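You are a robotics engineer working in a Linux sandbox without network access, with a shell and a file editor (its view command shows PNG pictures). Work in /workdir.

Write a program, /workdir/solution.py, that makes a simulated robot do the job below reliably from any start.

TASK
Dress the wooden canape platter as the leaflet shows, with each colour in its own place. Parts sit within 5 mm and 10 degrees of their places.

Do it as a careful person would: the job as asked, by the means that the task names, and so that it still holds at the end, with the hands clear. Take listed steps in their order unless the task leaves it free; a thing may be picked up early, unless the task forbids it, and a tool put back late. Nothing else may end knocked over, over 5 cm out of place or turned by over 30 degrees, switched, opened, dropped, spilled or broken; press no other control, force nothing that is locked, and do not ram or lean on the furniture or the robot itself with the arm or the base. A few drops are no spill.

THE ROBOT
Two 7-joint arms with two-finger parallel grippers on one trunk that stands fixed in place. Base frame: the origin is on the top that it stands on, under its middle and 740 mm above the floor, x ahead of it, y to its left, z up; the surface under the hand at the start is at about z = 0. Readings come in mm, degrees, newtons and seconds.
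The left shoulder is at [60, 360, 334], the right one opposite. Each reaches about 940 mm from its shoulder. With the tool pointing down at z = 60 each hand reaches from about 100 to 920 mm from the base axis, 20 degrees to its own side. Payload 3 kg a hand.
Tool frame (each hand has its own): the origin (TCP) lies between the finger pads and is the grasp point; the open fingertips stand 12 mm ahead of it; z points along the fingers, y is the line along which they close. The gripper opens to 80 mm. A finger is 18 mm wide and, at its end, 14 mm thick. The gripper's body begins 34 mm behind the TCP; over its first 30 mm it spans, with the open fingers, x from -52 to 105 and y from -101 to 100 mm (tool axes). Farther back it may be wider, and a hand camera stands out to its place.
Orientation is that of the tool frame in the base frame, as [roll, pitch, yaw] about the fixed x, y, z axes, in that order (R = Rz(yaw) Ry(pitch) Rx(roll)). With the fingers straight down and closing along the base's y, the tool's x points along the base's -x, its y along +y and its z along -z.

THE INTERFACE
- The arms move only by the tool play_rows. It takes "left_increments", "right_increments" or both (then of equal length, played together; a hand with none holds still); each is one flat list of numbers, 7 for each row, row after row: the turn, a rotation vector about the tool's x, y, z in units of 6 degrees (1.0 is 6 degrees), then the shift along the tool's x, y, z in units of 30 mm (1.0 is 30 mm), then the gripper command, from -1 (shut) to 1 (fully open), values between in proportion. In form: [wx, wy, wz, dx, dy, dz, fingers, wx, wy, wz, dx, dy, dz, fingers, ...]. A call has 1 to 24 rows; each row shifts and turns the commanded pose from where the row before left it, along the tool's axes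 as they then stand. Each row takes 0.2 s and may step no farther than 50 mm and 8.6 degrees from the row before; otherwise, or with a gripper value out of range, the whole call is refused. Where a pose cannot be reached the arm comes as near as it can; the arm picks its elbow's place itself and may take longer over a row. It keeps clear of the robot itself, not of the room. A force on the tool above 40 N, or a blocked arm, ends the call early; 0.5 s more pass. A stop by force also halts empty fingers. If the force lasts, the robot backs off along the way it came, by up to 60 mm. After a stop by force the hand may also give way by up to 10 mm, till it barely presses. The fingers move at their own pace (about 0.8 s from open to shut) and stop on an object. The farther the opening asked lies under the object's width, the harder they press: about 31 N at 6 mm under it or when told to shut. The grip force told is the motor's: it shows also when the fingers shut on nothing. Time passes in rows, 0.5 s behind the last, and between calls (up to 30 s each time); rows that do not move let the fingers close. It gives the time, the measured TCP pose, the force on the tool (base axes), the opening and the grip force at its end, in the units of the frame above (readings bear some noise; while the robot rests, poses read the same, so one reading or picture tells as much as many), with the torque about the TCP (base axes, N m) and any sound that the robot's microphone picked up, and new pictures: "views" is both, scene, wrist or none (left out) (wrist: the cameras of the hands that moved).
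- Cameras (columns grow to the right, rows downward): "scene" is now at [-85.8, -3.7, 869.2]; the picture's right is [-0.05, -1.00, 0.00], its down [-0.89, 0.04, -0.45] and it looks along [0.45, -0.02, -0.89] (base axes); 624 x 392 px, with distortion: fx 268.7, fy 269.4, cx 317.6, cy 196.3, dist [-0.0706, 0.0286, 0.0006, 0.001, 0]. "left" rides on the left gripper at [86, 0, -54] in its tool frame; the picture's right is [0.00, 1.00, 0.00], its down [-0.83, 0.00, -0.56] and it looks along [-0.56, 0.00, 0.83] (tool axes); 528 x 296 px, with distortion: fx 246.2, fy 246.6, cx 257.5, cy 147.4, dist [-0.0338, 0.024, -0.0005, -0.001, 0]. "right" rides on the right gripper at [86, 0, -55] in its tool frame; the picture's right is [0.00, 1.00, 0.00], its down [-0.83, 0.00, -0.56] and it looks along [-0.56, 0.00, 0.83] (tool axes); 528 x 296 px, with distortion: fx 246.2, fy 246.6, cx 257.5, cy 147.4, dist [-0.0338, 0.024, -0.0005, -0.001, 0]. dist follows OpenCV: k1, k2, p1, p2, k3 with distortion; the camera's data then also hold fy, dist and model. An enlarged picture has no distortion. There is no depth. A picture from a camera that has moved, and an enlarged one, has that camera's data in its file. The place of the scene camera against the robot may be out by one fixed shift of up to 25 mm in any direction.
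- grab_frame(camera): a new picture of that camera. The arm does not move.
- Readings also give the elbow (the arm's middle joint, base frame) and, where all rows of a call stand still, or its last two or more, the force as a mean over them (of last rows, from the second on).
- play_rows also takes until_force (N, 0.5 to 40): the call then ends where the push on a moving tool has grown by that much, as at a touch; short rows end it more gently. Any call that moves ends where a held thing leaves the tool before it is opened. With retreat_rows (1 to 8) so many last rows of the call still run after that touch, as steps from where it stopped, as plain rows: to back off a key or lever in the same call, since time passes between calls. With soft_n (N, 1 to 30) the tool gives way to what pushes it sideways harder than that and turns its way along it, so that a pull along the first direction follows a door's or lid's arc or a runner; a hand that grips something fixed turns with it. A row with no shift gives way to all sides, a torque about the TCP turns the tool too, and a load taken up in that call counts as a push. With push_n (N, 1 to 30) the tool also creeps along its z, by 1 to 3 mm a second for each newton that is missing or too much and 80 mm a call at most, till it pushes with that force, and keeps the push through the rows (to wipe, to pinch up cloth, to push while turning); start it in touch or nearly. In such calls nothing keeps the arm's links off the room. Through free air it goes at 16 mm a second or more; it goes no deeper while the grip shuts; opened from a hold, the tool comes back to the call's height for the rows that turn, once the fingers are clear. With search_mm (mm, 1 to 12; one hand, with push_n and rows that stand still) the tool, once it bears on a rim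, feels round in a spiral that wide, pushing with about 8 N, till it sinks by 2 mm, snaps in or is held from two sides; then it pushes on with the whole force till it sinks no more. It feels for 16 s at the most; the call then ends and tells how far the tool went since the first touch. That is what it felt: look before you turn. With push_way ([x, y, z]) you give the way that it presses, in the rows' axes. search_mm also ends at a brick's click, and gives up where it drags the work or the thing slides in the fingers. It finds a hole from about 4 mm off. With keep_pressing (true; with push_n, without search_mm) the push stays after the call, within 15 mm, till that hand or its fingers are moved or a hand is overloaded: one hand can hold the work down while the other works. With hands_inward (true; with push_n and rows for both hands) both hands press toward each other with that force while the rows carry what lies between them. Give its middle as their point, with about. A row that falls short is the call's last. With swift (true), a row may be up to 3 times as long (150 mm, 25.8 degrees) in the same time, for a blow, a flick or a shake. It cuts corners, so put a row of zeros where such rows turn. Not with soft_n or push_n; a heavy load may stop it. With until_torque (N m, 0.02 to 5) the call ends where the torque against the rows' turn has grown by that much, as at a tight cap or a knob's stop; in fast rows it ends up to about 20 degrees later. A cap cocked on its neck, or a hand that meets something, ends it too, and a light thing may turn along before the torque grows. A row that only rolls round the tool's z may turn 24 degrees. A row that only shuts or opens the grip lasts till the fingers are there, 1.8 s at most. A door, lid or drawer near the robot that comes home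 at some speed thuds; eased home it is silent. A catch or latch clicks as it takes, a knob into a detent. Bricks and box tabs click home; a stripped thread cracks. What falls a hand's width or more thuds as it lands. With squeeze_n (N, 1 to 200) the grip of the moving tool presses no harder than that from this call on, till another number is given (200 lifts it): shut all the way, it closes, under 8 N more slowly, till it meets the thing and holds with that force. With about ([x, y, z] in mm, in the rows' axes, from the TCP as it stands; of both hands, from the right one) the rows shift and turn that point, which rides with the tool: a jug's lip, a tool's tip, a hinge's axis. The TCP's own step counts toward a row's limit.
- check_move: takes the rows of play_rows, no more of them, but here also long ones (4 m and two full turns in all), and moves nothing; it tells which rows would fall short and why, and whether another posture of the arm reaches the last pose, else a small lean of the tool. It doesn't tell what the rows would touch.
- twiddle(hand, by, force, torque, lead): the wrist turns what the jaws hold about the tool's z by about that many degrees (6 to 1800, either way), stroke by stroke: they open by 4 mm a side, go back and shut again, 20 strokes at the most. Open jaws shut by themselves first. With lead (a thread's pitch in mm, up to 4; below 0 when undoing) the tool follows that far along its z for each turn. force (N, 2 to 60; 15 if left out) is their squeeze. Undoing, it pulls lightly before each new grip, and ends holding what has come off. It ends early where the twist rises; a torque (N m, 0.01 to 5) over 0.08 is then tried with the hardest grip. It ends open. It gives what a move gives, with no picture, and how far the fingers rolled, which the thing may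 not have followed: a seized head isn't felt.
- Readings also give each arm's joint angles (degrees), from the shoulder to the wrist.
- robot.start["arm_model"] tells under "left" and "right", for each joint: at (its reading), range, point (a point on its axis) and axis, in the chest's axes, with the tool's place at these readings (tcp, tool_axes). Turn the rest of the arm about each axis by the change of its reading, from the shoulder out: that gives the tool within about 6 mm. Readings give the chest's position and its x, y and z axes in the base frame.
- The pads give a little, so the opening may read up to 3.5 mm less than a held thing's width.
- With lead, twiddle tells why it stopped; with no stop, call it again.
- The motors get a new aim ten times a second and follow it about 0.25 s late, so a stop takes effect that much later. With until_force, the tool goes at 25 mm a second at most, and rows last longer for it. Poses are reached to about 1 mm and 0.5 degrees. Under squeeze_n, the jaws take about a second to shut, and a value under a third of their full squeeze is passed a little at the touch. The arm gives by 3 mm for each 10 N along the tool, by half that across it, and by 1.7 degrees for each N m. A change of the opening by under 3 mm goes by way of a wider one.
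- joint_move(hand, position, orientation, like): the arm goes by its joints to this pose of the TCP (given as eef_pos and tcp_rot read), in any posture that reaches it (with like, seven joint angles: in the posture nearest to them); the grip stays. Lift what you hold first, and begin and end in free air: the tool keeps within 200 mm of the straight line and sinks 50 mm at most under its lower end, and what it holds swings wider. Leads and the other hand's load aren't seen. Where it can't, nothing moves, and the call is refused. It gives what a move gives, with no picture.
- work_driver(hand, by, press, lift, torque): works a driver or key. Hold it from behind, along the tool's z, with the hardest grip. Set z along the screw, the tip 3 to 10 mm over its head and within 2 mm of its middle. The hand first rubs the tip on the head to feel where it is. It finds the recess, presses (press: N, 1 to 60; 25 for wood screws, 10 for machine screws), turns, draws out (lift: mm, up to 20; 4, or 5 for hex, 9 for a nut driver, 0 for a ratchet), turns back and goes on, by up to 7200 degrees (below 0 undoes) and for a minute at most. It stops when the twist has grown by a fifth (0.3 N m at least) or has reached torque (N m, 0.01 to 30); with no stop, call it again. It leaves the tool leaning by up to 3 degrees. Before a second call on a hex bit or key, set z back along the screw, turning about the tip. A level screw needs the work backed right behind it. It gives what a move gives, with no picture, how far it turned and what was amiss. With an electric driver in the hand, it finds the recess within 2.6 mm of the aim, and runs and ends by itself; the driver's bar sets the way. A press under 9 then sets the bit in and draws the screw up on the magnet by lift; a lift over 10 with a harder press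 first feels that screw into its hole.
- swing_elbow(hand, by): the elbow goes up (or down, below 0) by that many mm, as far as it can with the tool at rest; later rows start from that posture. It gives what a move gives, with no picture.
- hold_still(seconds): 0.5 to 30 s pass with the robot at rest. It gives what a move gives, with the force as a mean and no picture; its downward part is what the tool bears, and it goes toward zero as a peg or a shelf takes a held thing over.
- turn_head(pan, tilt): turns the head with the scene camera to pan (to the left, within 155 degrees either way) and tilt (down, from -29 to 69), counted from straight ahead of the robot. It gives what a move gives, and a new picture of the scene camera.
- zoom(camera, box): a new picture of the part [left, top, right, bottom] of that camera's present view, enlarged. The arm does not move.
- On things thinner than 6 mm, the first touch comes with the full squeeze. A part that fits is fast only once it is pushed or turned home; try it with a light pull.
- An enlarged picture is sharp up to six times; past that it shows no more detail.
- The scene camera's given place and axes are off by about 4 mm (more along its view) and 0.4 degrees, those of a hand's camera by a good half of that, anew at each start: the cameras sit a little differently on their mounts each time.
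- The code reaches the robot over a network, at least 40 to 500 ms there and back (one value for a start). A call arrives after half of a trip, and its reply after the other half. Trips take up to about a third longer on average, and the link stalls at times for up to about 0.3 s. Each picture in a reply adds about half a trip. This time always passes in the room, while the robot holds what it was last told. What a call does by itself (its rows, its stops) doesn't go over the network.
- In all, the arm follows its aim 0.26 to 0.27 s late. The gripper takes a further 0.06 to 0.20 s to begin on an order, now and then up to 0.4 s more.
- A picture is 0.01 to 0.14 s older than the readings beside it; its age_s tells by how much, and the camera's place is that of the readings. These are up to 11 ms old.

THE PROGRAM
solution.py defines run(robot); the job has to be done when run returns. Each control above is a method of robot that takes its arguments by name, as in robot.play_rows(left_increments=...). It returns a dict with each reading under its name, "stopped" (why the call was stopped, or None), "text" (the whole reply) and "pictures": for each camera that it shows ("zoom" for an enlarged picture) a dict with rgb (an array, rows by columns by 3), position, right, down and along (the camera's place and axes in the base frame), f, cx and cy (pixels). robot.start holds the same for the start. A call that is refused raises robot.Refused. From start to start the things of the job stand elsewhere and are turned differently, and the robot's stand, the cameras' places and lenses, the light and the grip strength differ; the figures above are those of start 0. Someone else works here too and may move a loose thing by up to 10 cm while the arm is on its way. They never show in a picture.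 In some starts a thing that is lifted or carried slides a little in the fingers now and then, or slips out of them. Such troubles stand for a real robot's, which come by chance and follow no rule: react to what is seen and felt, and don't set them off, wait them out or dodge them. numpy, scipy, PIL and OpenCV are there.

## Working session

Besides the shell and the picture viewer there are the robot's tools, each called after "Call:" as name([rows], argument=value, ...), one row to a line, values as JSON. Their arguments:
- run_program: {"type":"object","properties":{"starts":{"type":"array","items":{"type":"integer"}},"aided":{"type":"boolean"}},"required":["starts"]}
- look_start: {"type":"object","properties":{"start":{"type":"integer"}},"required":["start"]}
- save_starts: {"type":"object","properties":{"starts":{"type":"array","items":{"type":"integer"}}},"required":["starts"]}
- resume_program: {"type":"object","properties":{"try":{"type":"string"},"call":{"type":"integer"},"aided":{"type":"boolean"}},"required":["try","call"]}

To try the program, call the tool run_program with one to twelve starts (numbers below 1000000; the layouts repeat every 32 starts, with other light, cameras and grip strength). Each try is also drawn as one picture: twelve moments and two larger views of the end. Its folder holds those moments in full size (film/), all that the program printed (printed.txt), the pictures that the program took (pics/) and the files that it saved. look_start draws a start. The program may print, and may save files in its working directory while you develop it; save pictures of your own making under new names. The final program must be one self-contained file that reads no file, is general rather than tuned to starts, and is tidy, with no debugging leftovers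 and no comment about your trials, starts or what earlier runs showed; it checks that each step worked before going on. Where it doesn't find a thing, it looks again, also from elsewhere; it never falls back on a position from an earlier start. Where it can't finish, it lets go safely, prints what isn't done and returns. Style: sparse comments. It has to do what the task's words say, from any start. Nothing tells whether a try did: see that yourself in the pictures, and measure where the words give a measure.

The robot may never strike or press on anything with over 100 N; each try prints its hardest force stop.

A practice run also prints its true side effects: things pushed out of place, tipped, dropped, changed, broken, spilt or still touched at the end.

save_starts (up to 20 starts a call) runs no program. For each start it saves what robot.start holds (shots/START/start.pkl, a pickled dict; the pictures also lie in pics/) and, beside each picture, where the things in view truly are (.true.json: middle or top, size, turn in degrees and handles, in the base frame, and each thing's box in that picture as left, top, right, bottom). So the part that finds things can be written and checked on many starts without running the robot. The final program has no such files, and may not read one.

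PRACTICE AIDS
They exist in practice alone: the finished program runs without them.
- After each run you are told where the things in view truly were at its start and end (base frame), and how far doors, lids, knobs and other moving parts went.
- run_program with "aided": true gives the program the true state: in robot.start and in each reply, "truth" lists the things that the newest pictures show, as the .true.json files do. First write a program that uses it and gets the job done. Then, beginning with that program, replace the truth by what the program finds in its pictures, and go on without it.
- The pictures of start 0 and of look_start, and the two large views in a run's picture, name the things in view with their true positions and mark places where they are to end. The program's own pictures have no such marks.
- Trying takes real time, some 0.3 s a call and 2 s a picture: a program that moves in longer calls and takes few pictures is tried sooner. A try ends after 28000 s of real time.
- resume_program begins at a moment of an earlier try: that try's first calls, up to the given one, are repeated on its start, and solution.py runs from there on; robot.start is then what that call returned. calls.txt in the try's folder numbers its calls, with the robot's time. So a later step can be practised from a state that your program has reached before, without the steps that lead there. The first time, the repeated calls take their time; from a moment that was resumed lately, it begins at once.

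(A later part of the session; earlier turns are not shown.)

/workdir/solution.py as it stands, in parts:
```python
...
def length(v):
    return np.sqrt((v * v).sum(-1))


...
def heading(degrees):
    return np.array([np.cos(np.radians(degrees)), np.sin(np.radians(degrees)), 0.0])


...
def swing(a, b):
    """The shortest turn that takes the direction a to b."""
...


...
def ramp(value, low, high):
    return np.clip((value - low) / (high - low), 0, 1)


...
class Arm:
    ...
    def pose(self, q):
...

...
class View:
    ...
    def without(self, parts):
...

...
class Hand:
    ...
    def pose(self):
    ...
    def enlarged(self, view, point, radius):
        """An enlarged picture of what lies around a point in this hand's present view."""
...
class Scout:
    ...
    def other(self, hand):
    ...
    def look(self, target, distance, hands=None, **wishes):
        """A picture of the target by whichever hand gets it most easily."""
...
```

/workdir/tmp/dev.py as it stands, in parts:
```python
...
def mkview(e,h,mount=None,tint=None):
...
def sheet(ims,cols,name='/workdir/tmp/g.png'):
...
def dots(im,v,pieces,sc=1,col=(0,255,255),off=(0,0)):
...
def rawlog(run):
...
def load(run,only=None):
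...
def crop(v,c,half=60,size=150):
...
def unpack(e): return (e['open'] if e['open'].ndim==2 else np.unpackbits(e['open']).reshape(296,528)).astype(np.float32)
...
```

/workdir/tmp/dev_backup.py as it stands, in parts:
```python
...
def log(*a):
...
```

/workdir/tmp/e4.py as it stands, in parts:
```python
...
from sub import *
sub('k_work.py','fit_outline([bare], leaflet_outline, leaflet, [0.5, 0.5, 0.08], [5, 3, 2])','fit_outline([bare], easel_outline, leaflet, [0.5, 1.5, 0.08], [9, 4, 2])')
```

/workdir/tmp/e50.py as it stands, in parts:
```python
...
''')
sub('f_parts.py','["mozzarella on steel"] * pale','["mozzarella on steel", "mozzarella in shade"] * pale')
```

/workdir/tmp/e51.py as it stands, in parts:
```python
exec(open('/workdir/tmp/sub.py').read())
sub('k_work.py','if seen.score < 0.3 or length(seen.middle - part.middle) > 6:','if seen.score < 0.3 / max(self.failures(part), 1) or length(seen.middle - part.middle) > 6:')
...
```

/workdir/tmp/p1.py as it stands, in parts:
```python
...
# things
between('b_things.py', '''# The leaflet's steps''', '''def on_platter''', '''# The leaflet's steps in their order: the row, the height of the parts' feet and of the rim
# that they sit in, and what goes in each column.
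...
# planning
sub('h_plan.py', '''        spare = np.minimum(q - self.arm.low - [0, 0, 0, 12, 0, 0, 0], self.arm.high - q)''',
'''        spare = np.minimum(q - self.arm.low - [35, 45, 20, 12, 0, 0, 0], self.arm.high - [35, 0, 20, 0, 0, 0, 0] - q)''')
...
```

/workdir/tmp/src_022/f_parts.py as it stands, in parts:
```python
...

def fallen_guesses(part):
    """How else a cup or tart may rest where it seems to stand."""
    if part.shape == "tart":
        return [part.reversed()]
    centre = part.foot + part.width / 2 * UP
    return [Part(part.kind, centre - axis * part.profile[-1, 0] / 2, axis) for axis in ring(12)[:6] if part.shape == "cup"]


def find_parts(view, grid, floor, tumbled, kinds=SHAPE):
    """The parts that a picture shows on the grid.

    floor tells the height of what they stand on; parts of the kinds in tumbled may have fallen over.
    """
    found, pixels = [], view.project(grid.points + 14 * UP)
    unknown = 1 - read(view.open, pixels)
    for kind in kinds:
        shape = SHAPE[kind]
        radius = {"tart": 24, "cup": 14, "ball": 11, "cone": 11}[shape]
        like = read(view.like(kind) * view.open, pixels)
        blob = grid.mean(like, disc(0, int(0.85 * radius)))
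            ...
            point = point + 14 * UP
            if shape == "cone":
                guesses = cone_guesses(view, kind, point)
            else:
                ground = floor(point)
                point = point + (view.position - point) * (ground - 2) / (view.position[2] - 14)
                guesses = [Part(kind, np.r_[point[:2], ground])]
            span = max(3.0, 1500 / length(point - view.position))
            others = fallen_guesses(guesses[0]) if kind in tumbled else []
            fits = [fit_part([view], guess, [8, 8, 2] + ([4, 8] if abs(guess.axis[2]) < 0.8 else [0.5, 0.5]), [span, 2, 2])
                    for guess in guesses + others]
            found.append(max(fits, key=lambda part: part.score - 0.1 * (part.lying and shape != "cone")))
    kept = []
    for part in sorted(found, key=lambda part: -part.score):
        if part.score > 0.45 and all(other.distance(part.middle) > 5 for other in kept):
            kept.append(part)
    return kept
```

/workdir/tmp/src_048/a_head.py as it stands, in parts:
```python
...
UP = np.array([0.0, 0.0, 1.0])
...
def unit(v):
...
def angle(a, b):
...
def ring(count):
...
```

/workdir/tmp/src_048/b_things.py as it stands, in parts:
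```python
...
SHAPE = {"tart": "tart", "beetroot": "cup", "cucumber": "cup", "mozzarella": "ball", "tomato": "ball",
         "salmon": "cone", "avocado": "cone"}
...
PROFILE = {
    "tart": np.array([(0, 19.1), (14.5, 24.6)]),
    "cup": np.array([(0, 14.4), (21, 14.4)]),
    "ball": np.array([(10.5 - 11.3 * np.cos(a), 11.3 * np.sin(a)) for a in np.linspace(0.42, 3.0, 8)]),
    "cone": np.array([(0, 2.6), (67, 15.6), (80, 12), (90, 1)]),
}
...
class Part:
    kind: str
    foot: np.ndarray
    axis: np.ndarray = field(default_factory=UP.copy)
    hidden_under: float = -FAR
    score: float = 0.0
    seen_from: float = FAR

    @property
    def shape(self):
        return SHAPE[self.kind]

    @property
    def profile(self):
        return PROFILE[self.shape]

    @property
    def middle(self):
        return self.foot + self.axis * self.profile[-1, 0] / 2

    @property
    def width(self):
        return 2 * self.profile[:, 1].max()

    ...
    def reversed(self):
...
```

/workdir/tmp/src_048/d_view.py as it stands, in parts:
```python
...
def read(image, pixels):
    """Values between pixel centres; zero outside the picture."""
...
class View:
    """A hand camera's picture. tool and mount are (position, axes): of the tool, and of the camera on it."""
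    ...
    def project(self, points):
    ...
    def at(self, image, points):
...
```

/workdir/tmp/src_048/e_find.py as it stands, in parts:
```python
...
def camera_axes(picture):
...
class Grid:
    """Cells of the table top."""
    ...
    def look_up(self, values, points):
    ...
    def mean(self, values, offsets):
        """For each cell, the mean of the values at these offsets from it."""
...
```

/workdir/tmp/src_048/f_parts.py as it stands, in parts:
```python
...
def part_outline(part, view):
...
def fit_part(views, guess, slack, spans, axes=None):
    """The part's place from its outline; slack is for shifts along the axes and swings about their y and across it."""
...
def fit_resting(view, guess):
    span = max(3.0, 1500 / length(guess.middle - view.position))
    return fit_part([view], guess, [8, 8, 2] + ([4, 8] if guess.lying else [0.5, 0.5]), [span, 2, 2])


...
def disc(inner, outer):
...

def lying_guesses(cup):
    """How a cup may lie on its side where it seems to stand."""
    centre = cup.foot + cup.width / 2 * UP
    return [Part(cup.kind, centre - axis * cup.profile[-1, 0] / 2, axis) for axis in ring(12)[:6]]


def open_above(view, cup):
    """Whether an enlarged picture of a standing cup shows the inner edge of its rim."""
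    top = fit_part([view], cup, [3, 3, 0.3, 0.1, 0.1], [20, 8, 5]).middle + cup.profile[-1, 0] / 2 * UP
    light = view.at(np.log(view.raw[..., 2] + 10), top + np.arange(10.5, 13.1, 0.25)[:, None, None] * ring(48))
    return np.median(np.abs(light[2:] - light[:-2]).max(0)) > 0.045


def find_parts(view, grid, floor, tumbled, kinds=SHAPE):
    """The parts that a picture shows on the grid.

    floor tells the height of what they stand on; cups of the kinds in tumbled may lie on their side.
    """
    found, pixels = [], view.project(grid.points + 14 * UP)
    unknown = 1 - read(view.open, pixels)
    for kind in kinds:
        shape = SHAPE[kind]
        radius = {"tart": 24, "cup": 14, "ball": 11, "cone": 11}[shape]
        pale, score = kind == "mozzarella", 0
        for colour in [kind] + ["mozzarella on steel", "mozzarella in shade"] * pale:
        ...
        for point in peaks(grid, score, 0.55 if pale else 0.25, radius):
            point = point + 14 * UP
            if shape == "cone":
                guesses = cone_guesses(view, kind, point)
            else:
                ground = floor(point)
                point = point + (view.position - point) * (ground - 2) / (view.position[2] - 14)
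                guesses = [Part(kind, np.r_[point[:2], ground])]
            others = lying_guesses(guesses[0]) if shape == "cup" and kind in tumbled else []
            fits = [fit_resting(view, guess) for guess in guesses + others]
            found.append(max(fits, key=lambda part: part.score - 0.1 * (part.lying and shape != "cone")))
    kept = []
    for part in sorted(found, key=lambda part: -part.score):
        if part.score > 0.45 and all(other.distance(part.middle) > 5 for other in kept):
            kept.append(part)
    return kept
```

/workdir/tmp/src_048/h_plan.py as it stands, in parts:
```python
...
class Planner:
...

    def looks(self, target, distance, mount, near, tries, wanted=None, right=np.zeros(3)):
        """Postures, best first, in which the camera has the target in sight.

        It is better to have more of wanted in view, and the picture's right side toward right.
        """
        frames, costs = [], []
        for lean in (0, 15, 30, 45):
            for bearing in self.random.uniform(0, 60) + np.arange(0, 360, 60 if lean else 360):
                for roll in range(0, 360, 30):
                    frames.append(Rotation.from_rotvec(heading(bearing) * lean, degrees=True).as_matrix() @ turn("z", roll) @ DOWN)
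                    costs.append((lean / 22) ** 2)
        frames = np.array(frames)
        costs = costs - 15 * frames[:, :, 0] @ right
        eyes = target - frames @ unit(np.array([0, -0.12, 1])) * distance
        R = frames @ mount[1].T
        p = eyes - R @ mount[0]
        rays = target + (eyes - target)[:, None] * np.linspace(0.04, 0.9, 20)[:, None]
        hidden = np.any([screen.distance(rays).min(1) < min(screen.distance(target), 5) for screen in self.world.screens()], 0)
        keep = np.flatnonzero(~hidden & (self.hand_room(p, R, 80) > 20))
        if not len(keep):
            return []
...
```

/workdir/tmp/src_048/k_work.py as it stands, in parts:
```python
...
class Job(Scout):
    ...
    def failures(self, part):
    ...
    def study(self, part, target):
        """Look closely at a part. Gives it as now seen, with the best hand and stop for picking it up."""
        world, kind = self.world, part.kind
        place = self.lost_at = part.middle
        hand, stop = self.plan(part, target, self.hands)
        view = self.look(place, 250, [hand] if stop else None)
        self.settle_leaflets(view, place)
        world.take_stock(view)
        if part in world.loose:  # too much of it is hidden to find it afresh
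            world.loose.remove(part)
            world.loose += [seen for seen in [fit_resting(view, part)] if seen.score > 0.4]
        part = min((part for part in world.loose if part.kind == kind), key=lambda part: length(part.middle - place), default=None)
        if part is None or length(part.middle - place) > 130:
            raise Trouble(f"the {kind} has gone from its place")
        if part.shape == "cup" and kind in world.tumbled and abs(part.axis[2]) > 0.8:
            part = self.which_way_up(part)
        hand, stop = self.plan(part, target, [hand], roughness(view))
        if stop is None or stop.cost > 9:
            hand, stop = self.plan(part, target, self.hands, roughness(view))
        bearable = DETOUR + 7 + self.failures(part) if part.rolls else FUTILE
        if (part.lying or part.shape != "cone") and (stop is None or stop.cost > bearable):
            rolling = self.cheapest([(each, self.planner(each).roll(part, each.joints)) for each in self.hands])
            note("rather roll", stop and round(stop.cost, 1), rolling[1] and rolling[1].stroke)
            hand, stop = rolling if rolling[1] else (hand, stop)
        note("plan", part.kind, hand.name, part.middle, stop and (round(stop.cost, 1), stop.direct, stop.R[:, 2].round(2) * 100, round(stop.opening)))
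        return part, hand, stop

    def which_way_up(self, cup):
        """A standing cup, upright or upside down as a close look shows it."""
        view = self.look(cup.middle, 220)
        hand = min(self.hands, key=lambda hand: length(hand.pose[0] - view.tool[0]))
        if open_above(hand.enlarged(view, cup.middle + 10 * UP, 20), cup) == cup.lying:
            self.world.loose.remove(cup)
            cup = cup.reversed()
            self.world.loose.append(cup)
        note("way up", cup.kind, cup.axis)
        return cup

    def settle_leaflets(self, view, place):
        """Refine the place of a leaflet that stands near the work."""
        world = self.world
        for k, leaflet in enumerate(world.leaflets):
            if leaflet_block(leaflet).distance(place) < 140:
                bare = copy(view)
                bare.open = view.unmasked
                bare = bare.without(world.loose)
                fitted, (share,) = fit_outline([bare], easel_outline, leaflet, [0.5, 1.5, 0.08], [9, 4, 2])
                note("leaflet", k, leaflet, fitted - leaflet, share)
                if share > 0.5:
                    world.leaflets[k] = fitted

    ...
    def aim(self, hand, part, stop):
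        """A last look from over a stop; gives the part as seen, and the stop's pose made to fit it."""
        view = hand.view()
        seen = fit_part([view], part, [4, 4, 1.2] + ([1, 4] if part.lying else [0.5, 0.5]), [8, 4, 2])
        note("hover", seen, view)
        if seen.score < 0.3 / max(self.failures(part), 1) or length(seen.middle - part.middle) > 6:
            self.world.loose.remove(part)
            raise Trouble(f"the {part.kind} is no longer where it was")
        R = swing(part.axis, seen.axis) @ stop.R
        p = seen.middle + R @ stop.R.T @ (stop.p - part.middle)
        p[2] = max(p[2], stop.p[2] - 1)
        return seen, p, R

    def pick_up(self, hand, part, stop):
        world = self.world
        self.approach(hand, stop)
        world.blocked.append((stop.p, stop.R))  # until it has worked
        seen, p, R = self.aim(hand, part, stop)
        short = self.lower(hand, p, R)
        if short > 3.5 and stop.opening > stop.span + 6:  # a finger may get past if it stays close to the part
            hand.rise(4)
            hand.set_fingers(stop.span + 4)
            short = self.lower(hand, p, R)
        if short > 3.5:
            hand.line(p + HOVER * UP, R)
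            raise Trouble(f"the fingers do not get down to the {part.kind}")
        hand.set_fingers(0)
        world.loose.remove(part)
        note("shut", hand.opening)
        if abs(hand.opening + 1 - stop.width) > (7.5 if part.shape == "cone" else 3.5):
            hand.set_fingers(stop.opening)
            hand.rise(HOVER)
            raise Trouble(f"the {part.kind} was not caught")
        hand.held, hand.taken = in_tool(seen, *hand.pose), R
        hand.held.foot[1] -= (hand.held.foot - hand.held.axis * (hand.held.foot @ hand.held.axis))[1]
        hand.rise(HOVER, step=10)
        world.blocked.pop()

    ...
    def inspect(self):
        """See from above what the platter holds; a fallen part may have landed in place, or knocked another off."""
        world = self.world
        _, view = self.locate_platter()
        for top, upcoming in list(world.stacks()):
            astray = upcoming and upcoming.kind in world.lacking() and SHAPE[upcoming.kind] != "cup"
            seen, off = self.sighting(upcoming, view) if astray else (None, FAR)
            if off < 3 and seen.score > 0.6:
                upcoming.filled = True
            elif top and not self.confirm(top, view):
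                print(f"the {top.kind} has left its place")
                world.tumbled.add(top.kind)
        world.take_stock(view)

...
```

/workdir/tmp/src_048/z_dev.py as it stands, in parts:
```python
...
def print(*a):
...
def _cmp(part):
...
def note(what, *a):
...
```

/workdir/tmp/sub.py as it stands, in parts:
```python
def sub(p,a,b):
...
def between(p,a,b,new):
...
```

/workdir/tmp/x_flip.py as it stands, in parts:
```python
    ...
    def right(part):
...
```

```bash
cd /workdir && cat > tmp/pp.py <<'EOF'
import glob,sys,cv2,numpy as np
run=sys.argv[1]; ims=[]
for n in sys.argv[2].split(','):
    p=glob.glob(f'/workdir/runs/{run}/pics/{int(n):03d}_*.png')[0]; im=cv2.resize(cv2.imread(p),(528,296))
    cv2.putText(im,n,(5,20),0,0.6,(0,255,255),2); ims.append(im)
while len(ims)%3: ims.append(ims[0]*0)
cv2.imwrite('/workdir/tmp/g.png',np.vstack([np.hstack(ims[i:i+3]) for i in range(0,len(ims),3)]))
EOF
python tmp/pp.py 050_start770 130,133,136,148,156,161,164,166,168,171,173,175; sed -n 95,128p runs/050_start770/calls.txt | cut -c1-160; cat runs/050_start770/pics/164_left.json
```

```text
95 176.3 s play_rows
96 177.2 s play_rows
97 179.5 s play_rows
98 182.4 s play_rows
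99 184.5 s play_rows
100 187.3 s joint_move
101 189.5 s hold_still
102 192.7 s joint_move
103 194.4 s play_rows
104 194.6 s grab_frame
105 200.6 s joint_move
106 200.8 s grab_frame
107 204.1 s play_rows
108 207.0 s joint_move
109 207.2 s grab_frame
110 208.2 s play_rows
111 213.5 s play_rows
112 214.4 s play_rows
113 216.7 s play_rows
114 219.5 s play_rows
115 221.6 s play_rows
116 223.6 s joint_move
117 225.5 s joint_move
118 227.3 s joint_move
119 227.5 s grab_frame
120 228.5 s play_rows
121 233.8 s play_rows
122 234.8 s play_rows
123 236.9 s play_rows
124 238.2 s play_rows
125 240.3 s play_rows
126 240.5 s grab_frame
127 244.7 s joint_move
128 246.8 s joint_move
{"position": [595.2, 291.8, 427.7], "right": [-1.0, -0.0015, -0.0007], "down": [-0.0015, 1.0, -0.0021], "along": [0.0007, -0.0021, -1.0], "f": 246.2, "cx": 257.5, "cy": 147.4, "fy": 246.6, "dist": [-0.0338, 0.024, -0.0005, -0.001, 0], "model": "radial", "age_s": 0.086}
```

View /workdir/tmp/g.png

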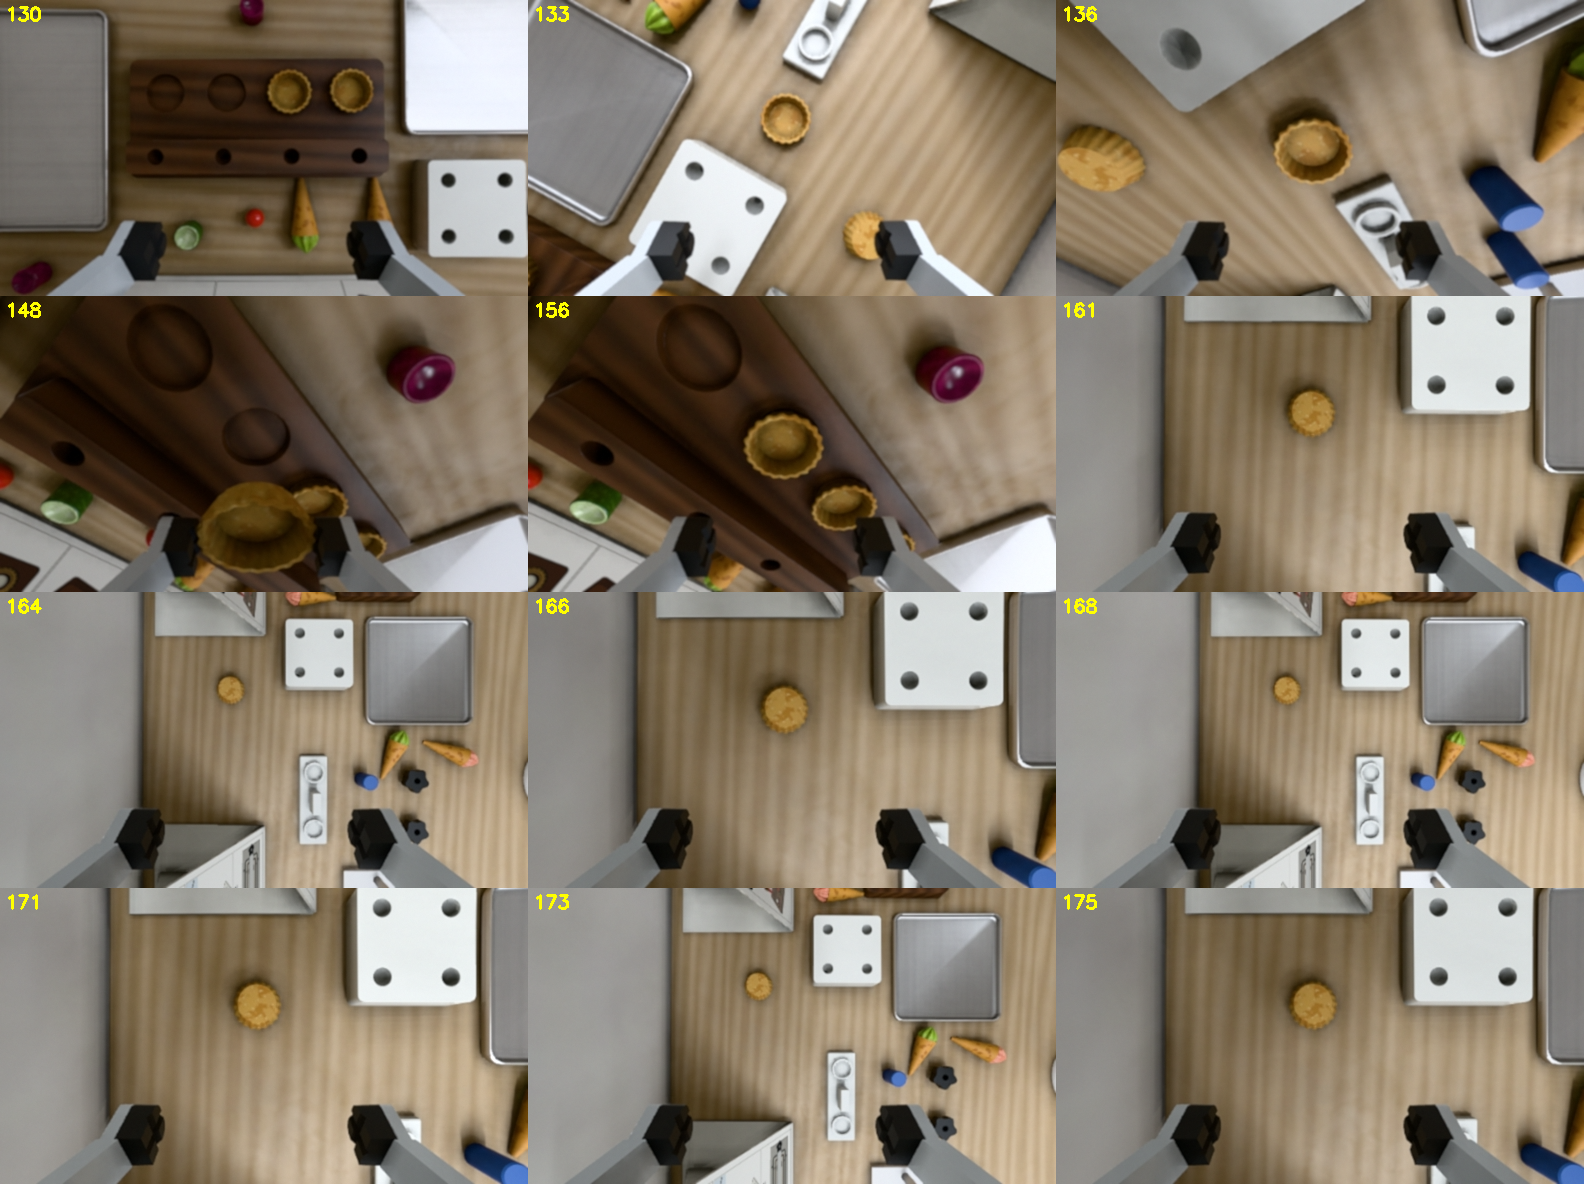

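```bash
cd /workdir && sed -n 365,440p solution.py; ls tmp | head -100; ls runs | sed 's/_start.*//' | sort | uniq -c | tr '\n' ' '
```

```text
    def project(self, points):
        local = (points - self.position) @ self.axes
        depth = np.maximum(local[..., 2], 1e-3)
        x, y = np.clip(local[..., 0] / depth, -20, 20), np.clip(local[..., 1] / depth, -20, 20)
        k1, k2, p1, p2, k3 = self.lens
        r = np.minimum(x * x + y * y, 1.7)
        grow = 1 + r * (k1 + r * (k2 + r * k3))
        bent = [x * grow + 2 * p1 * x * y + p2 * (r + 2 * x * x), y * grow + p1 * (r + 2 * y * y) + 2 * p2 * x * y]
        return np.stack(bent, -1) * self.focal + self.middle

    def hide(self, solid):
        """Mark what lies behind the hull of these balls as out of sight."""
        solid = solid[(solid[:, :3] - self.position) @ self.axes[:, 2] > 1.2 * solid[:, 3] + 20]
        if len(solid):
            ray = unit(solid[:, :3] - self.position)
            across = unit(np.cross(ray, self.axes[:, 0]))
            rims = ring(10)[:, :2] @ np.stack([across, np.cross(ray, across)], 1) * (solid[:, 3, None, None] + 1.5)
            pixels = self.project(solid[:, None, :3] + rims).reshape(-1, 2)
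            cv2.fillConvexPoly(self.open, cv2.convexHull(pixels.round().astype(np.int32)), 0)

    def without(self, parts):
        view = copy(self)
        view.open = self.open.copy()
        for part in parts:
            view.hide(part.balls() + [0, 0, 0, 1])
        return view

    def at(self, image, points):
        return read(image, self.project(points))

    def sees(self, points):
        return self.at(self.open, points) > 0.99

    def like(self, kind):
        light = self.colour[..., 2] / np.float32(self.tint[2])
        if kind == "dark":
            return ramp(light, 0.72, 0.55) * (1 - 0.5 * self.like("table"))
        if kind == "paper":
            return ramp(light, 0.9, 1.1) * (1 - self.like("table"))
        if kind == "shaded table":
            tone = (self.raw[..., 0] + 1j * self.raw[..., 1]) / complex(*self.tint[:2]) * (self.tint[2] + 25) / (self.raw[..., 2] + 25)
            return ramp(tone.real, 0.85, 1.05) * ramp(np.abs(np.angle(tone)), 0.45, 0.35) * ramp(light, 1.05, 0.9)
        if kind == "mozzarella on steel":  # it is a little yellower than the tray around it
            yellow = np.clip(4 * self.colour[..., 1] + 200, 0, 255)
            return self.like("mozzarella") * ramp(yellow - cv2.medianBlur(yellow.astype(np.uint8), 41), 6, 16)
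        if kind == "mozzarella in shade":  # it takes on the table's colour, but is brighter than the table around it
            around = cv2.medianBlur(self.raw[..., 2].astype(np.uint8), 41)
            return np.maximum(self.like("mozzarella"), self.like("table")) * outshines(self.raw[..., 2], around)
        return likeness(kind, self.colour)


def find_edges(view, points, tangents, inward, span, kind):
    """Search across a model's outline for the picture's edge: its pixel, normal and strength.

    inward holds points on the side of the edge that has the colour of kind, or is the darker one.
    """
    pixels = view.project(points)
    normals = unit(view.project(points + 0.5 * tangents) - pixels)[:, ::-1] * [1, -1]
    normals *= np.sign(((pixels - view.project(inward)) * normals).sum(1))[:, None]
    steps = np.arange(-span - 3, span + 3.01, 0.5)
    lines = pixels[:, None] + steps[:, None] * normals[:, None]
    colour, raw = read(view.colour, lines), read(view.raw, lines)
    slope = ndimage.gaussian_filter1d(raw, 1.2, axis=1, order=1) * 2
    if kind == "dark":
        strength = 60 * slope[..., 2] / (colour[..., 2] + 20)
    elif kind == "table":  # it is warmer than paper, in light or shade
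        strength = -200 * ndimage.gaussian_filter1d((raw[..., 0] + raw[..., 1]) / (raw[..., 2] + 5), 2, axis=1, order=1)
    else:
        like, pale = likeness(kind, colour), kind == "mozzarella"
        if SHAPE[kind] == "cone":
            like = np.maximum(like, likeness("tart", colour))
        inner, outer = np.maximum(np.roll(like, 3, 1), np.roll(like, 5, 1)), np.roll(like, -4, 1)
        wood, light = likeness("table", colour), colour[..., 2]
        if kind == "tart":  # the glare of a tray fades pastry to the table's colour
            inner = np.maximum(inner, 0.6 * np.roll(wood, 4, 1) * (1 - np.roll(wood, -4, 1)))
an.py
c1.py
cal.py
col.pkl
col.py
dev.py
dev_backup.py
e.py
e1.py
e2.py
e3.py
e30.py
e31.py
e4.py
e5.py
e50.py
e51.py
e6.py
ev.py
fake.py
final_032.py
g.png
g1.png
g2.png
grid.py
last.py
lay.png
lay.py
lays.py
lg.sh
lib0.py
m0.png
m1.py
m12.png
m18.png
m2.py
m24.png
m30.png
m6.png
meas.py
mont.py
new.pkl
o1.txt
o2.txt
old.pkl
p1.py
pp.py
probe.py
show.py
show2.py
src_016
src_022
src_025
src_026
src_028
src_033
src_044
src_046
src_048
st.py
sub.py
sv.py
t.py
t10.py
t11.py
t12.py
t13.py
t14.py
t15.py
t16.py
t17.py
t18.py
t19.py
t2.py
t20.py
t21.py
t22.py
t23.py
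t3.py
t4.py
t40.py
t41.py
t42.py
t43.py
t44.py
t5.py
t50.py
t51.py
t52.py
t53.py
t54.py
t55.py
t56.py
t57.py
t58.py
t59.py
t6.py
t60.py
t61.py
t62.py
      1 002       1 004       1 005       1 006       1 007       1 008       8 009       4 010       8 011       4 012       1 013       4 014      12 015      10 016       2 017       1 018       1 019       1 020       5 021       4 022      12 023       1 024       3 025      12 026       1 027      12 028       1 029       5 030       6 031       6 032      12 033       6 034       1 035       1 036       1 037       1 038       1 039       1 040       1 041       1 042       5 043      12 044       1 045      12 046      12 047      12 048      12 049      12 050 
```

```bash
cd /workdir && cat >> tmp/dev.py <<'EOF'
def rawview(f,tint=None):
    pic={k:(np.array(v) if isinstance(v,list) else v) for k,v in json.load(open(f[:-4]+'.json')).items()}; pic['rgb']=np.array(Image.open(f).convert('RGB'))
    A=camera_axes(pic); M=np.array([[0,-0.829,-0.559],[1,0,0],[0,-0.559,0.829]]); R=A@M.T; m=np.array([86,0,-54.5])
    v=View(pic,(pic['position']-R@m,R),80,(m,R.T@A),tint); v.rgb=pic['rgb']; return v
EOF
cat > tmp/t70.py <<'EOF'
exec(open('/workdir/tmp/dev.py').read())
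d='/workdir/runs/050_start770/pics/'
fs=sorted(glob.glob(d+'*.png')); print([f[-13:] for f in fs[:6]])
ims=[]
for n in ('133_right','136_right','161_left','164_left','166_left'):
    t0=rawview([f for f in fs[3:] if n[4:] in f][0]).tint
    v=rawview(d+n+'.png',t0); g=Part('tart',np.array([643,205,.5]))
    grid=Grid((500,100),(750,330),2.5)
    print(n,v.tint,[(p.middle,round(p.score,2)) for p in find_parts(v,grid,lambda p:.5,set(),['tart'])])
    like=read(v.like('tart')*v.open,v.project(grid.points+14*UP)); sc=grid.mean(like,disc(0,20))-grid.mean(like,disc(29,35)); print('  score',grid.look_up(sc,g.foot))
    for q in (g,g.reversed()):
        f=fit_resting(v,q); print('  ',f.middle,f.axis,f.score)
        im,s,off=crop(v,g.middle,45,250); dots(im,v,part_outline(f,v),s,off=off); ims.append(im)
    keep=v.rgb; v.rgb=(np.dstack([v.like('tart')]*3)*255).astype(np.uint8); ims.append(crop(v,g.middle,45,250)[0])
sheet(ims,6)
EOF
python tmp/t70.py
```

```text
['/000_left.png', '000_right.png', '000_scene.png', '/007_left.png', '008_right.png', '/012_left.png']
133_right [ 22.    29.33 147.04] [(array([511.15, 265.27,   6.06]), np.float64(1.0)), (array([637.88, 207.39,   6.9 ]), np.float64(0.73))]
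  score 0.6131839
   [637.98 207.3    6.69] [ 0. -0.  1.] 0.6923076923076923
   [642.33 204.22   7.55] [-0.03  0.04 -1.  ] 1.0
136_right [ 18.56  24.56 130.59] [(array([512.97, 270.31,   6.23]), np.float64(0.76)), (array([638.27, 207.16,   7.17]), np.float64(0.48))]
  score 0.7156179
   [640.24 205.07   6.49] [0. 0. 1.] 0.5555555555555556
   [645.05 208.69   6.67] [ 0.  0. -1.] 1.0
161_left [ 18.78  27.56 121.93] []
  score 0.9998089
   [643.72 205.3    5.51] [ 0. -0.  1.] 0.36666666666666664
   [643.35 204.92   7.74] [ 0.01 -0.03 -1.  ] 0.9666666666666667
164_left [ 18.67  26.89 132.59] [(array([641.86, 206.8 ,   6.9 ]), np.float64(0.57))]
  score 0.99756926
   [641.71 206.44   6.89] [ 0. -0.  1.] 0.5333333333333333
   [643.6  204.65   7.55] [-0.07 -0.03 -1.  ] 1.0
166_left [ 18.    26.56 117.48] []
  score 0.9998084
   [644.13 204.98   5.94] [-0. -0.  1.] 0.36666666666666664
   [643.38 205.38   7.65] [-0.01 -0.1  -1.  ] 0.9333333333333333
```

View /workdir/tmp/g.png

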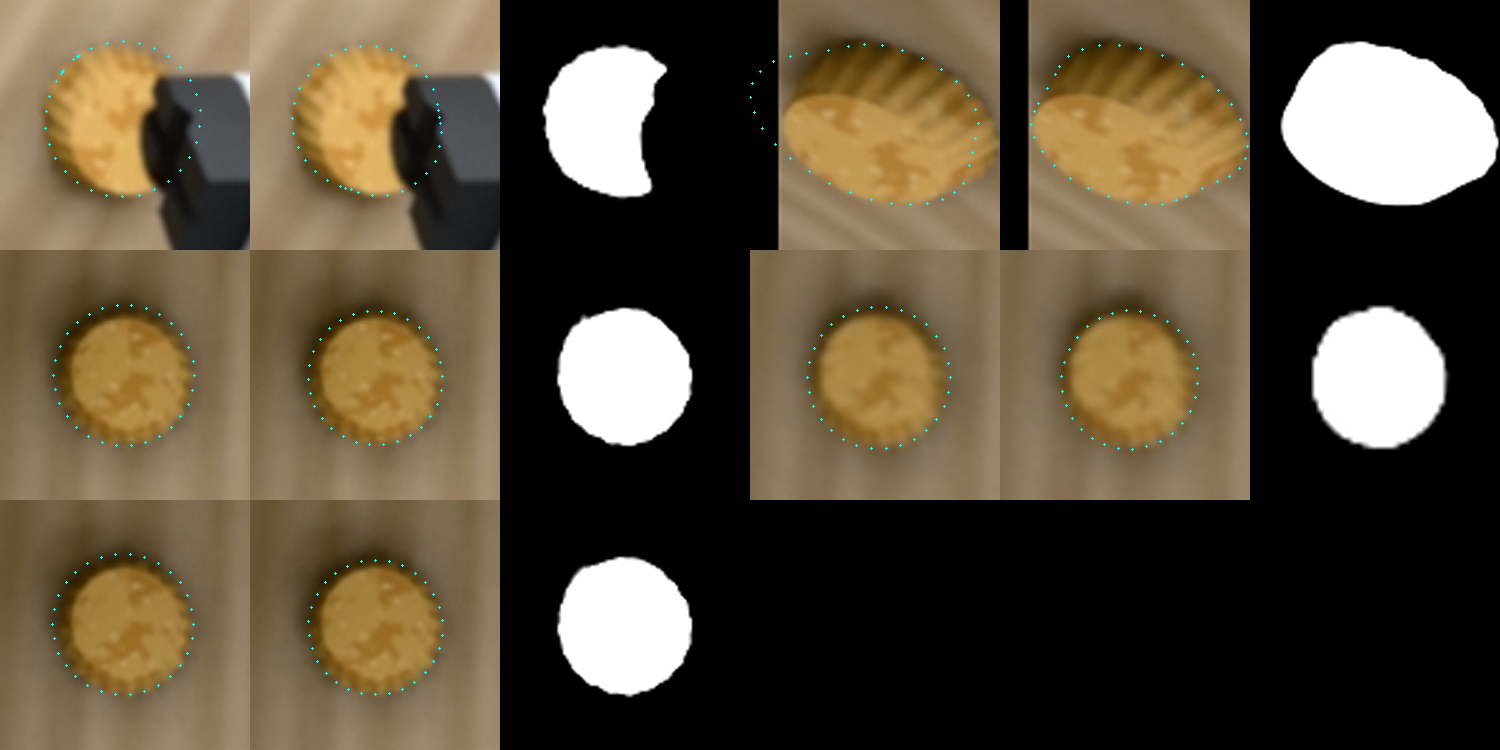

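```bash
cd /workdir && cat > tmp/t71.py <<'EOF'
exec(open('/workdir/tmp/dev.py').read())
from multiprocessing import Pool
RS=np.arange(10,27,1.)
def prof(v,p):
    top=p.middle+7.25*UP
    return v.at(np.log(v.raw[...,2]+10),top+RS[:,None,None]*ring(48))
def one(run):
    o=rawlog(run); out=[]
    for i,e in enumerate(o['log']):
        for what,kind,foot,axis in e.get('notes',[]):
            if what=='hover' and kind=='tart':
                e0=o['log'][i-1]; v=mkview(e0,e0['hand'],e0['mount'],e0['tint']); v.open=unpack(e0)
                g=Part('tart',foot); a=fit_resting(v,g); b=fit_part([v],g.reversed(),[8,8,2,.5,.5],[6,2,2])
                out.append((run,i-1,a.score,b.score,a.seen_from,angle(unit(v.position-foot),UP),prof(v,a),crop(v,g.middle,32,80)[0]))
    return out
runs=[r.split('/')[-1] for k in('044','046','047','048') for r in sorted(glob.glob(f'/workdir/runs/{k}_*'))]
with Pool(4) as P: D=sum(P.map(one,runs),[])
d='/workdir/runs/050_start770/pics/'
for n in ('161_left','166_left','171_left'):
    v=rawview(d+n+'.png',rawview(d+'007_left.png').tint); g=Part('tart',np.array([643,205,.5])); a=fit_resting(v,g); b=fit_part([v],g.reversed(),[8,8,2,.5,.5],[6,2,2])
    D.append(('inv',n,a.score,b.score,a.seen_from,angle(unit(v.position-g.foot),UP),prof(v,b),crop(v,g.middle,32,80)[0]))
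pickle.dump(D,open('/workdir/tmp/tarts.pkl','wb'))
U=D[:-3]; print(len(U)); print('up',np.percentile([x[2] for x in U],[0,2,10,50]),'inv-up',np.percentile([x[3]-x[2] for x in U],[50,90,98,100]),'ang',np.percentile([x[5] for x in U],[50,90,100]))
M=np.array([np.median(x[6]-x[6][:3].mean(),1) for x in D]); print(RS)
for q in(0,2,50,98,100): print(q,np.percentile(M[:-3],q,0))
for x,m in zip(D[-3:],M[-3:]): print(x[2:6],m)
EOF
python tmp/t71.py; nproc
```

```text
210
up [0.8  0.9  0.97 1.  ] inv-up [0.   0.   0.03 0.07] ang [ 6.59  7.06 21.14]
[10. 11. 12. 13. 14. 15. 16. 17. 18. 19. 20. 21. 22. 23. 24. 25. 26.]
0 [-0.03 -0.08 -0.13 -0.18 -0.22 -0.29 -0.41 -0.48 -0.52 -0.55 -0.5  -0.29  0.05  0.12  0.01 -0.26 -0.37]
2 [-0.01 -0.05 -0.1  -0.15 -0.21 -0.27 -0.36 -0.43 -0.49 -0.5  -0.46 -0.25  0.06  0.16  0.02 -0.2  -0.33]
50 [ 0.04  0.01 -0.04 -0.1  -0.15 -0.21 -0.27 -0.33 -0.36 -0.35 -0.32 -0.13  0.15  0.25  0.12 -0.02 -0.06]
98 [ 0.1   0.06  0.02 -0.02 -0.08 -0.13 -0.2  -0.24 -0.27 -0.27 -0.17  0.01  0.24  0.33  0.43  0.65  0.78]
100 [ 0.13  0.08  0.04 -0.   -0.05 -0.1  -0.17 -0.2  -0.25 -0.25 -0.14  0.06  0.27  0.36  0.45  0.72  0.94]
(np.float64(0.36666666666666664), np.float64(1.0), np.float64(248.3129930148642), np.float64(7.353878907546509)) [ 0.01  0.01  0.02  0.01  0.01  0.01  0.01 -0.01 -0.1  -0.25 -0.39 -0.42 -0.42 -0.41 -0.37 -0.34 -0.29]
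(np.float64(0.36666666666666664), np.float64(0.9666666666666667), np.float64(247.7895124899357), np.float64(7.14768016580561)) [ 0.01  0.01  0.02  0.02  0.01  0.01  0.01  0.   -0.09 -0.23 -0.38 -0.41 -0.44 -0.4  -0.37 -0.33 -0.28]
(np.float64(0.3), np.float64(1.0), np.float64(247.95969934648653), np.float64(7.092866357811742)) [ 0.01  0.01  0.02  0.01  0.01  0.01  0.01 -0.   -0.1  -0.23 -0.36 -0.39 -0.4  -0.4  -0.36 -0.32 -0.27]
2
```

```bash
cd /workdir && cp solution.py tmp/final_050.py && cat > tmp/e70.py <<'EOF'
exec(open('/workdir/tmp/sub.py').read())
sub('b_things.py','''    @property
    def rolls(self):
        return self.shape == "ball" or abs(self.axis[2]) < 0.8
''','''    @property
    def on_side(self):
        return abs(self.axis[2]) < 0.8

    @property
    def rolls(self):
        return self.shape == "ball" or self.on_side
''')
sub('f_parts.py','([4, 8] if guess.lying else','([4, 8] if guess.on_side else')
sub('k_work.py','([1, 4] if part.lying else','([1, 4] if part.on_side else')
between('f_parts.py','def lying_guesses','def open_above','''def fallen_guesses(part):
    """How else a part may lie where it seems to stand: a tart upside down, a cup on its side."""
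    if part.shape == "cup":
        centre = part.foot + part.width / 2 * UP
        return [Part(part.kind, centre - axis * part.profile[-1, 0] / 2, axis) for axis in ring(12)[:6]]
    return [part.reversed()] if part.shape == "tart" else []


def rim_shows(view, tart):
    """Whether the upper side of a tart has a bright rim around a shaded inner wall."""
    local = np.array([17, 22.5])[:, None, None] * ring(48) + 7 * UP
    wall, rim = view.at(view.raw[..., 2], tart.middle + local @ swing(UP, tart.axis * np.sign(tart.axis[2])).T)
    return np.median(rim - wall) > 0


''')
sub('f_parts.py','cups of the kinds in tumbled may lie on their side.','parts of the kinds in tumbled may have fallen over.')
sub('f_parts.py','others = lying_guesses(guesses[0]) if shape == "cup" and kind in tumbled else []','others = fallen_guesses(guesses[0]) if kind in tumbled else []')
sub('f_parts.py','''    return kept
''','''    return kept


def find_perched(views, kind, near):
    """The part of this kind near a point, at whatever height and tilt two pictures agree on."""
    shape = SHAPE[kind]
    cells = Grid(near - 60, near + 60, 2.5).points + np.arange(6, 75, 3)[:, None, None, None] * UP
    both = np.prod([view.at(view.like(kind) * view.open, cells) for view in views], 0)
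    blur = PROFILE[shape][:, 1].max() / 3.5
    blob = cells.reshape(-1, 3)[ndimage.gaussian_filter(both, (1, blur, blur)).argmax()]
    tilts = {"tart": (30, 65, 115, 150), "cup": (35, 65, 90), "ball": (), "cone": range(10, 125, 10)}[shape]
    axes = np.vstack([UP] + [heading(tilt)[1] * ring(36 if shape == "cone" else 7) + heading(tilt)[0] * UP for tilt in tilts])
    if shape == "cone":
        stem = blob - axes[:, None] * np.arange(18, 78, 4)[:, None]
        cover = np.prod([view.at(cv2.blur(view.like("tart"), (5, 5)), stem) for view in views], 0).mean(1)
        guesses = [Part(kind, blob - 78 * axis, axis) for axis in axes[np.argsort(-cover)[:12]]]
    else:
        guesses = [Part(kind, blob - PROFILE[shape][-1, 0] / 2 * axis, axis) for axis in axes]
    slack = [8, 8, 8] + [0.1 if shape == "ball" else 12] * 2
    return max((fit_part(views, guess, slack, [10, 6, 3, 2]) for guess in guesses), key=lambda part: part.score)
''')
sub('h_plan.py','wanted=None, right=np.zeros(3)):','wanted=None, right=np.zeros(3), unlike=np.zeros(3)):')
sub('h_plan.py','''in view, and the picture's right side toward right.''','''in view, the picture's right side toward right,
        and a line of sight well away from the direction unlike.''')
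sub('h_plan.py','costs = costs - 15 * frames[:, :, 0] @ right','costs = costs - 15 * frames[:, :, 0] @ right + 15 * ramp(frames[:, :, 2] @ unlike, 0.87, 0.97)')
sub('k_work.py','''        part = min((part for part in world.loose if part.kind == kind), key''','''        if self.failures(part) > 1:
            with suppress(NoWay):
                self.cross_check(part, view)
        part = min((part for part in world.loose if part.kind == kind), key''')
sub('k_work.py','''        if part.shape == "cup" and kind in world.tumbled and abs(part.axis[2]) > 0.8:
            part = self.which_way_up(part)''','''        if part.shape in ("tart", "cup") and kind in world.tumbled and not part.on_side:
            part = self.which_way_up(part, view)''')
s=open('/workdir/src/k_work.py').read(); print(s[s.index('    def which_way_up'):s.index('    def settle_leaflets')])
between('k_work.py','    def which_way_up','    def settle_leaflets','''    def cross_check(self, part, view):
        """Look at a troublesome part from a second side; it may have landed on or against something."""
        world = self.world
        alike = [other for other in world.placed if other.kind == part.kind]
        views = [each.without(alike) for each in (self.look(part.middle, 250, unlike=view.axes[:, 2]), view)]
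        found = find_perched(views, part.kind, part.middle + 35 * part.axis * (part.shape == "cone"))
        twins = [other for other in world.loose if other.kind == part.kind and length((other.middle - found.middle)[:2]) < 25]
        resting = [fit_part(views, twin, [3, 3, 1, 1, 1], [4, 2, 2]).score for twin in twins]
        note("cross", found.kind, found.middle, found.axis * 100, round(found.score, 2), [(t.middle, t.axis * 100) for t in twins], np.array(resting) * 100, _cmp(found))
        if found.score > max(resting + [0.35]) + 0.15:
            world.loose = [other for other in world.loose if other not in twins] + [found]

    def which_way_up(self, part, view):
        """A tart or cup that stands on one of its ends, upright or upside down as a close look shows it."""
        if part.shape == "tart":
            upright = rim_shows(view, part)
        else:
            view = self.look(part.middle, 220)
            hand = min(self.hands, key=lambda hand: length(hand.pose[0] - view.tool[0]))
            upright = open_above(hand.enlarged(view, part.middle + 10 * UP, 20), part)
        note("way up", part.kind, upright, _cmp(part))
        if upright == part.lying:
            self.world.loose.remove(part)
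            part = part.reversed()
            self.world.loose.append(part)
        return part

''')
sub('k_work.py','if off < 3 and seen.score > 0.6:','if off < 3 and seen.score > 0.6 and (seen.shape != "tart" or rim_shows(view, seen)):')
sub('k_work.py','(7.5 if part.shape == "cone" else 3.5)','(7.5 if part.shape == "cone" or (part.shape == "tart" and part.lying) else 3.5)')
EOF
python tmp/e70.py; grep -n "note(" src/*.py | grep -v z_dev | cut -c1-170; grep -l "robot.start" tmp/*.py | head; ls runs | grep -E '^0(3[5-9]|4[0-5])' | head -30 | tr '\n' ' '; tail -40 runs/045*/solution.py | head -50
```

```text
    def which_way_up(self, cup):
        """A standing cup, upright or upside down as a close look shows it."""
        view = self.look(cup.middle, 220)
        hand = min(self.hands, key=lambda hand: length(hand.pose[0] - view.tool[0]))
        if open_above(hand.enlarged(view, cup.middle + 10 * UP, 20), cup) == cup.lying:
            self.world.loose.remove(cup)
            cup = cup.reversed()
            self.world.loose.append(cup)
        note("way up", cup.kind, cup.axis)
        return cup


src/i_hand.py:74:            note("left", self.opening)
src/j_job.py:90:                note("platter found anew", platter, share)
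src/j_job.py:94:            note("platter", platter, round(share, 2), moved)
src/j_job.py:107:        note("calibrated", hand.name, numbers[:3], 100 * numbers[3:], 100 * shares)
src/k_work.py:67:            note("rather roll", stop and round(stop.cost, 1), rolling[1] and rolling[1].stroke)
src/k_work.py:69:        note("plan", part.kind, hand.name, part.middle, stop and (round(stop.cost, 1), stop.direct, stop.R[:, 2].round(2) * 100, round(stop.opening)))
src/k_work.py:80:        note("cross", found.kind, found.middle, found.axis * 100, round(found.score, 2), [(t.middle, t.axis * 100) for t in twins], np.array(resting) * 1
src/k_work.py:92:        note("way up", part.kind, upright, _cmp(part))
src/k_work.py:108:                note("leaflet", k, leaflet, fitted - leaflet, share)
src/k_work.py:120:        note("lowered", miss, bool(touch))
src/k_work.py:139:            note("touched", hand.pose[0] - start)
src/k_work.py:141:            note("pressed", hand.pose[0] - stop.p, hand.link.state[hand.name + "_ft_force"])
src/k_work.py:143:            note("rolled", hand.pose[0] - stop.p, hand.link.state[hand.name + "_ft_force"])
src/k_work.py:153:        note("hover", seen, view)
src/k_work.py:177:        note("shut", hand.opening)
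src/k_work.py:197:        note("held", seen, view, hand, near.score)
src/k_work.py:215:        note("aside", stop.p)
src/k_work.py:246:        note("placed", seen, view, target)
src/k_work.py:321:        note("stock", world)
tmp/dev_backup.py
tmp/final_032.py
tmp/final_050.py
tmp/lib0.py
tmp/x_resume.py
tmp/x_resume2.py
035_start329 036_start329 037_start329 038_start329 039_start329 040_start329 041_start329 042_start329 043_start135 043_start170 043_start184 043_start190 043_start191 044_start640 044_start642 044_start643 044_start644 044_start645 044_start646 044_start648 044_start651 044_start652 044_start653 044_start657 044_start659 045_start640     elif what == "stock":
        log("platter", a[0].platter, [(t["centre"], t["yaw"]) for e in LOG for t in e["truth"] or [] if "platter" in t["name"]][-1:])
        for p in a[0].loose: log("  stock", p.kind, p.middle, _ty(p), f"{p.score:.2f} {p.seen_from:.0f}")
    else:
        log(what, *a)
_run = run
def run(robot):
    t0 = time.time()
    try:
        _run(robot)
    except Exception:
        _print(traceback.format_exc()[-700:]); log(traceback.format_exc())
    finally:
        log("real", round(time.time() - t0), "cpu", round(time.process_time()), "MB", __import__("resource").getrusage(0).ru_maxrss // 1024)
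        open("log.txt", "w").write("\n".join(LINES) + "\n")
        LOG[-1]["open"] = np.packbits(LOG[-1].pop("view").open > 0)
        w = JOB[0].world
        pickle.dump(dict(log=LOG, room=(w.back, w.right, w.leaflets, w.platter), wood=w.wood, trays=w.from_tray, clutter=w.from_clutter), open("out.pkl", "wb"))
MODEL = {"left": {"at": [13.48, 14.66, 6.03, 101.02, -1.69, 64.41, 20.07], "range": [[-164.0, 164.0], [-99.0, 99.0], [-164.0, 164.0], [6.0, 174.0], [-164.0, 164.0], [-33.0, 179.0], [-209.0, 119.0]], "point": [[60.0, 360.0, 0.0], [60.0, 360.0, 0.0], [137.8, 341.4, 305.8], [212.9, 314.4, 285.0], [572.6, 185.8, 193.5], [572.6, 185.8, 193.5], [655.2, 155.6, 86.5]], "axis": [[0.0, 0.0, -1.0], [0.2331, 0.9724, 0.0], [-0.2461, 0.059, -0.9675], [0.3307, 0.9434, -0.0266], [-0.8473, 0.3092, 0.4319], [0.3428, 0.9394, 0.0001], [-0.0001, 0.0, 1.0]], "slides": [False, False, False, False, False, False, False], "tcp": [655.2, 155.6, -13.5], "tool_axes": [[-1.0, -0.0004, -0.0001], [-0.0004, 1.0, 0.0], [0.0001, 0.0, -1.0]]}, "right": {"at": [1.64, -7.93, 0.02, 134.77, 0.0, 53.16, 1.63], "range": [[-164.0, 164.0], [-99.0, 99.0], [-164.0, 164.0], [6.0, 174.0], [-164.0, 164.0], [-33.0, 179.0], [-209.0, 119.0]], "point": [[60.0, -360.0, 0.0], [60.0, -360.0, 0.0], [16.4, -361.2, 313.0], [98.1, -358.9, 324.4], [454.7, -348.6, 160.2], [454.7, -348.6, 160.2], [542.7, -346.0, 53.2]], "axis": [[0.0, 0.0, 1.0], [-0.0286, 0.9996, 0.0], [-0.1379, -0.0039, 0.9904], [-0.029, 0.9996, -0.0001], [0.8, 0.0231, -0.5996], [-0.029, 0.9996, 0.0], [0.0, 0.0, -1.0]], "slides": [False, False, False, False, False, False, False], "tcp": [542.7, -346.0, -46.8], "tool_axes": [[-1.0, -0.0005, 0.0], [-0.0005, 1.0, 0.0], [0.0, 0.0, -1.0]]}}

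def _link_init(self, robot):
    self.robot = robot
    state = dict(robot.start)
    if "arm_model" not in state or len(state["pictures"]) < 2:
        state = dict(robot.play_rows(left_increments=[0, 0, 0, 0, 0, 0, 1] * 3, right_increments=[0, 0, 0, 0, 0, -1, 1] * 3, views="wrist"))
        state["arm_model"] = robot.start.get("arm_model") or MODEL
    self.state = state
Link.__init__ = _link_init
def _focus(self):
    self.take_in_room(); self.locate_platter([[hand] for hand in self.hands]); world = self.world
    for hand in reversed(self.hands): self.calibrate(hand)
    for s in world.slots[:6]: s.filled = True
    slot = world.slots[6]; world.tumbled.add('beetroot'); self.lost_at = np.array([450, -210, 8.])
    for _ in range(6):
        try:
            self.fill(slot)
            if slot.filled: return
        except Trouble as t:
            self.recover(t)
Job.dress = _focus
```

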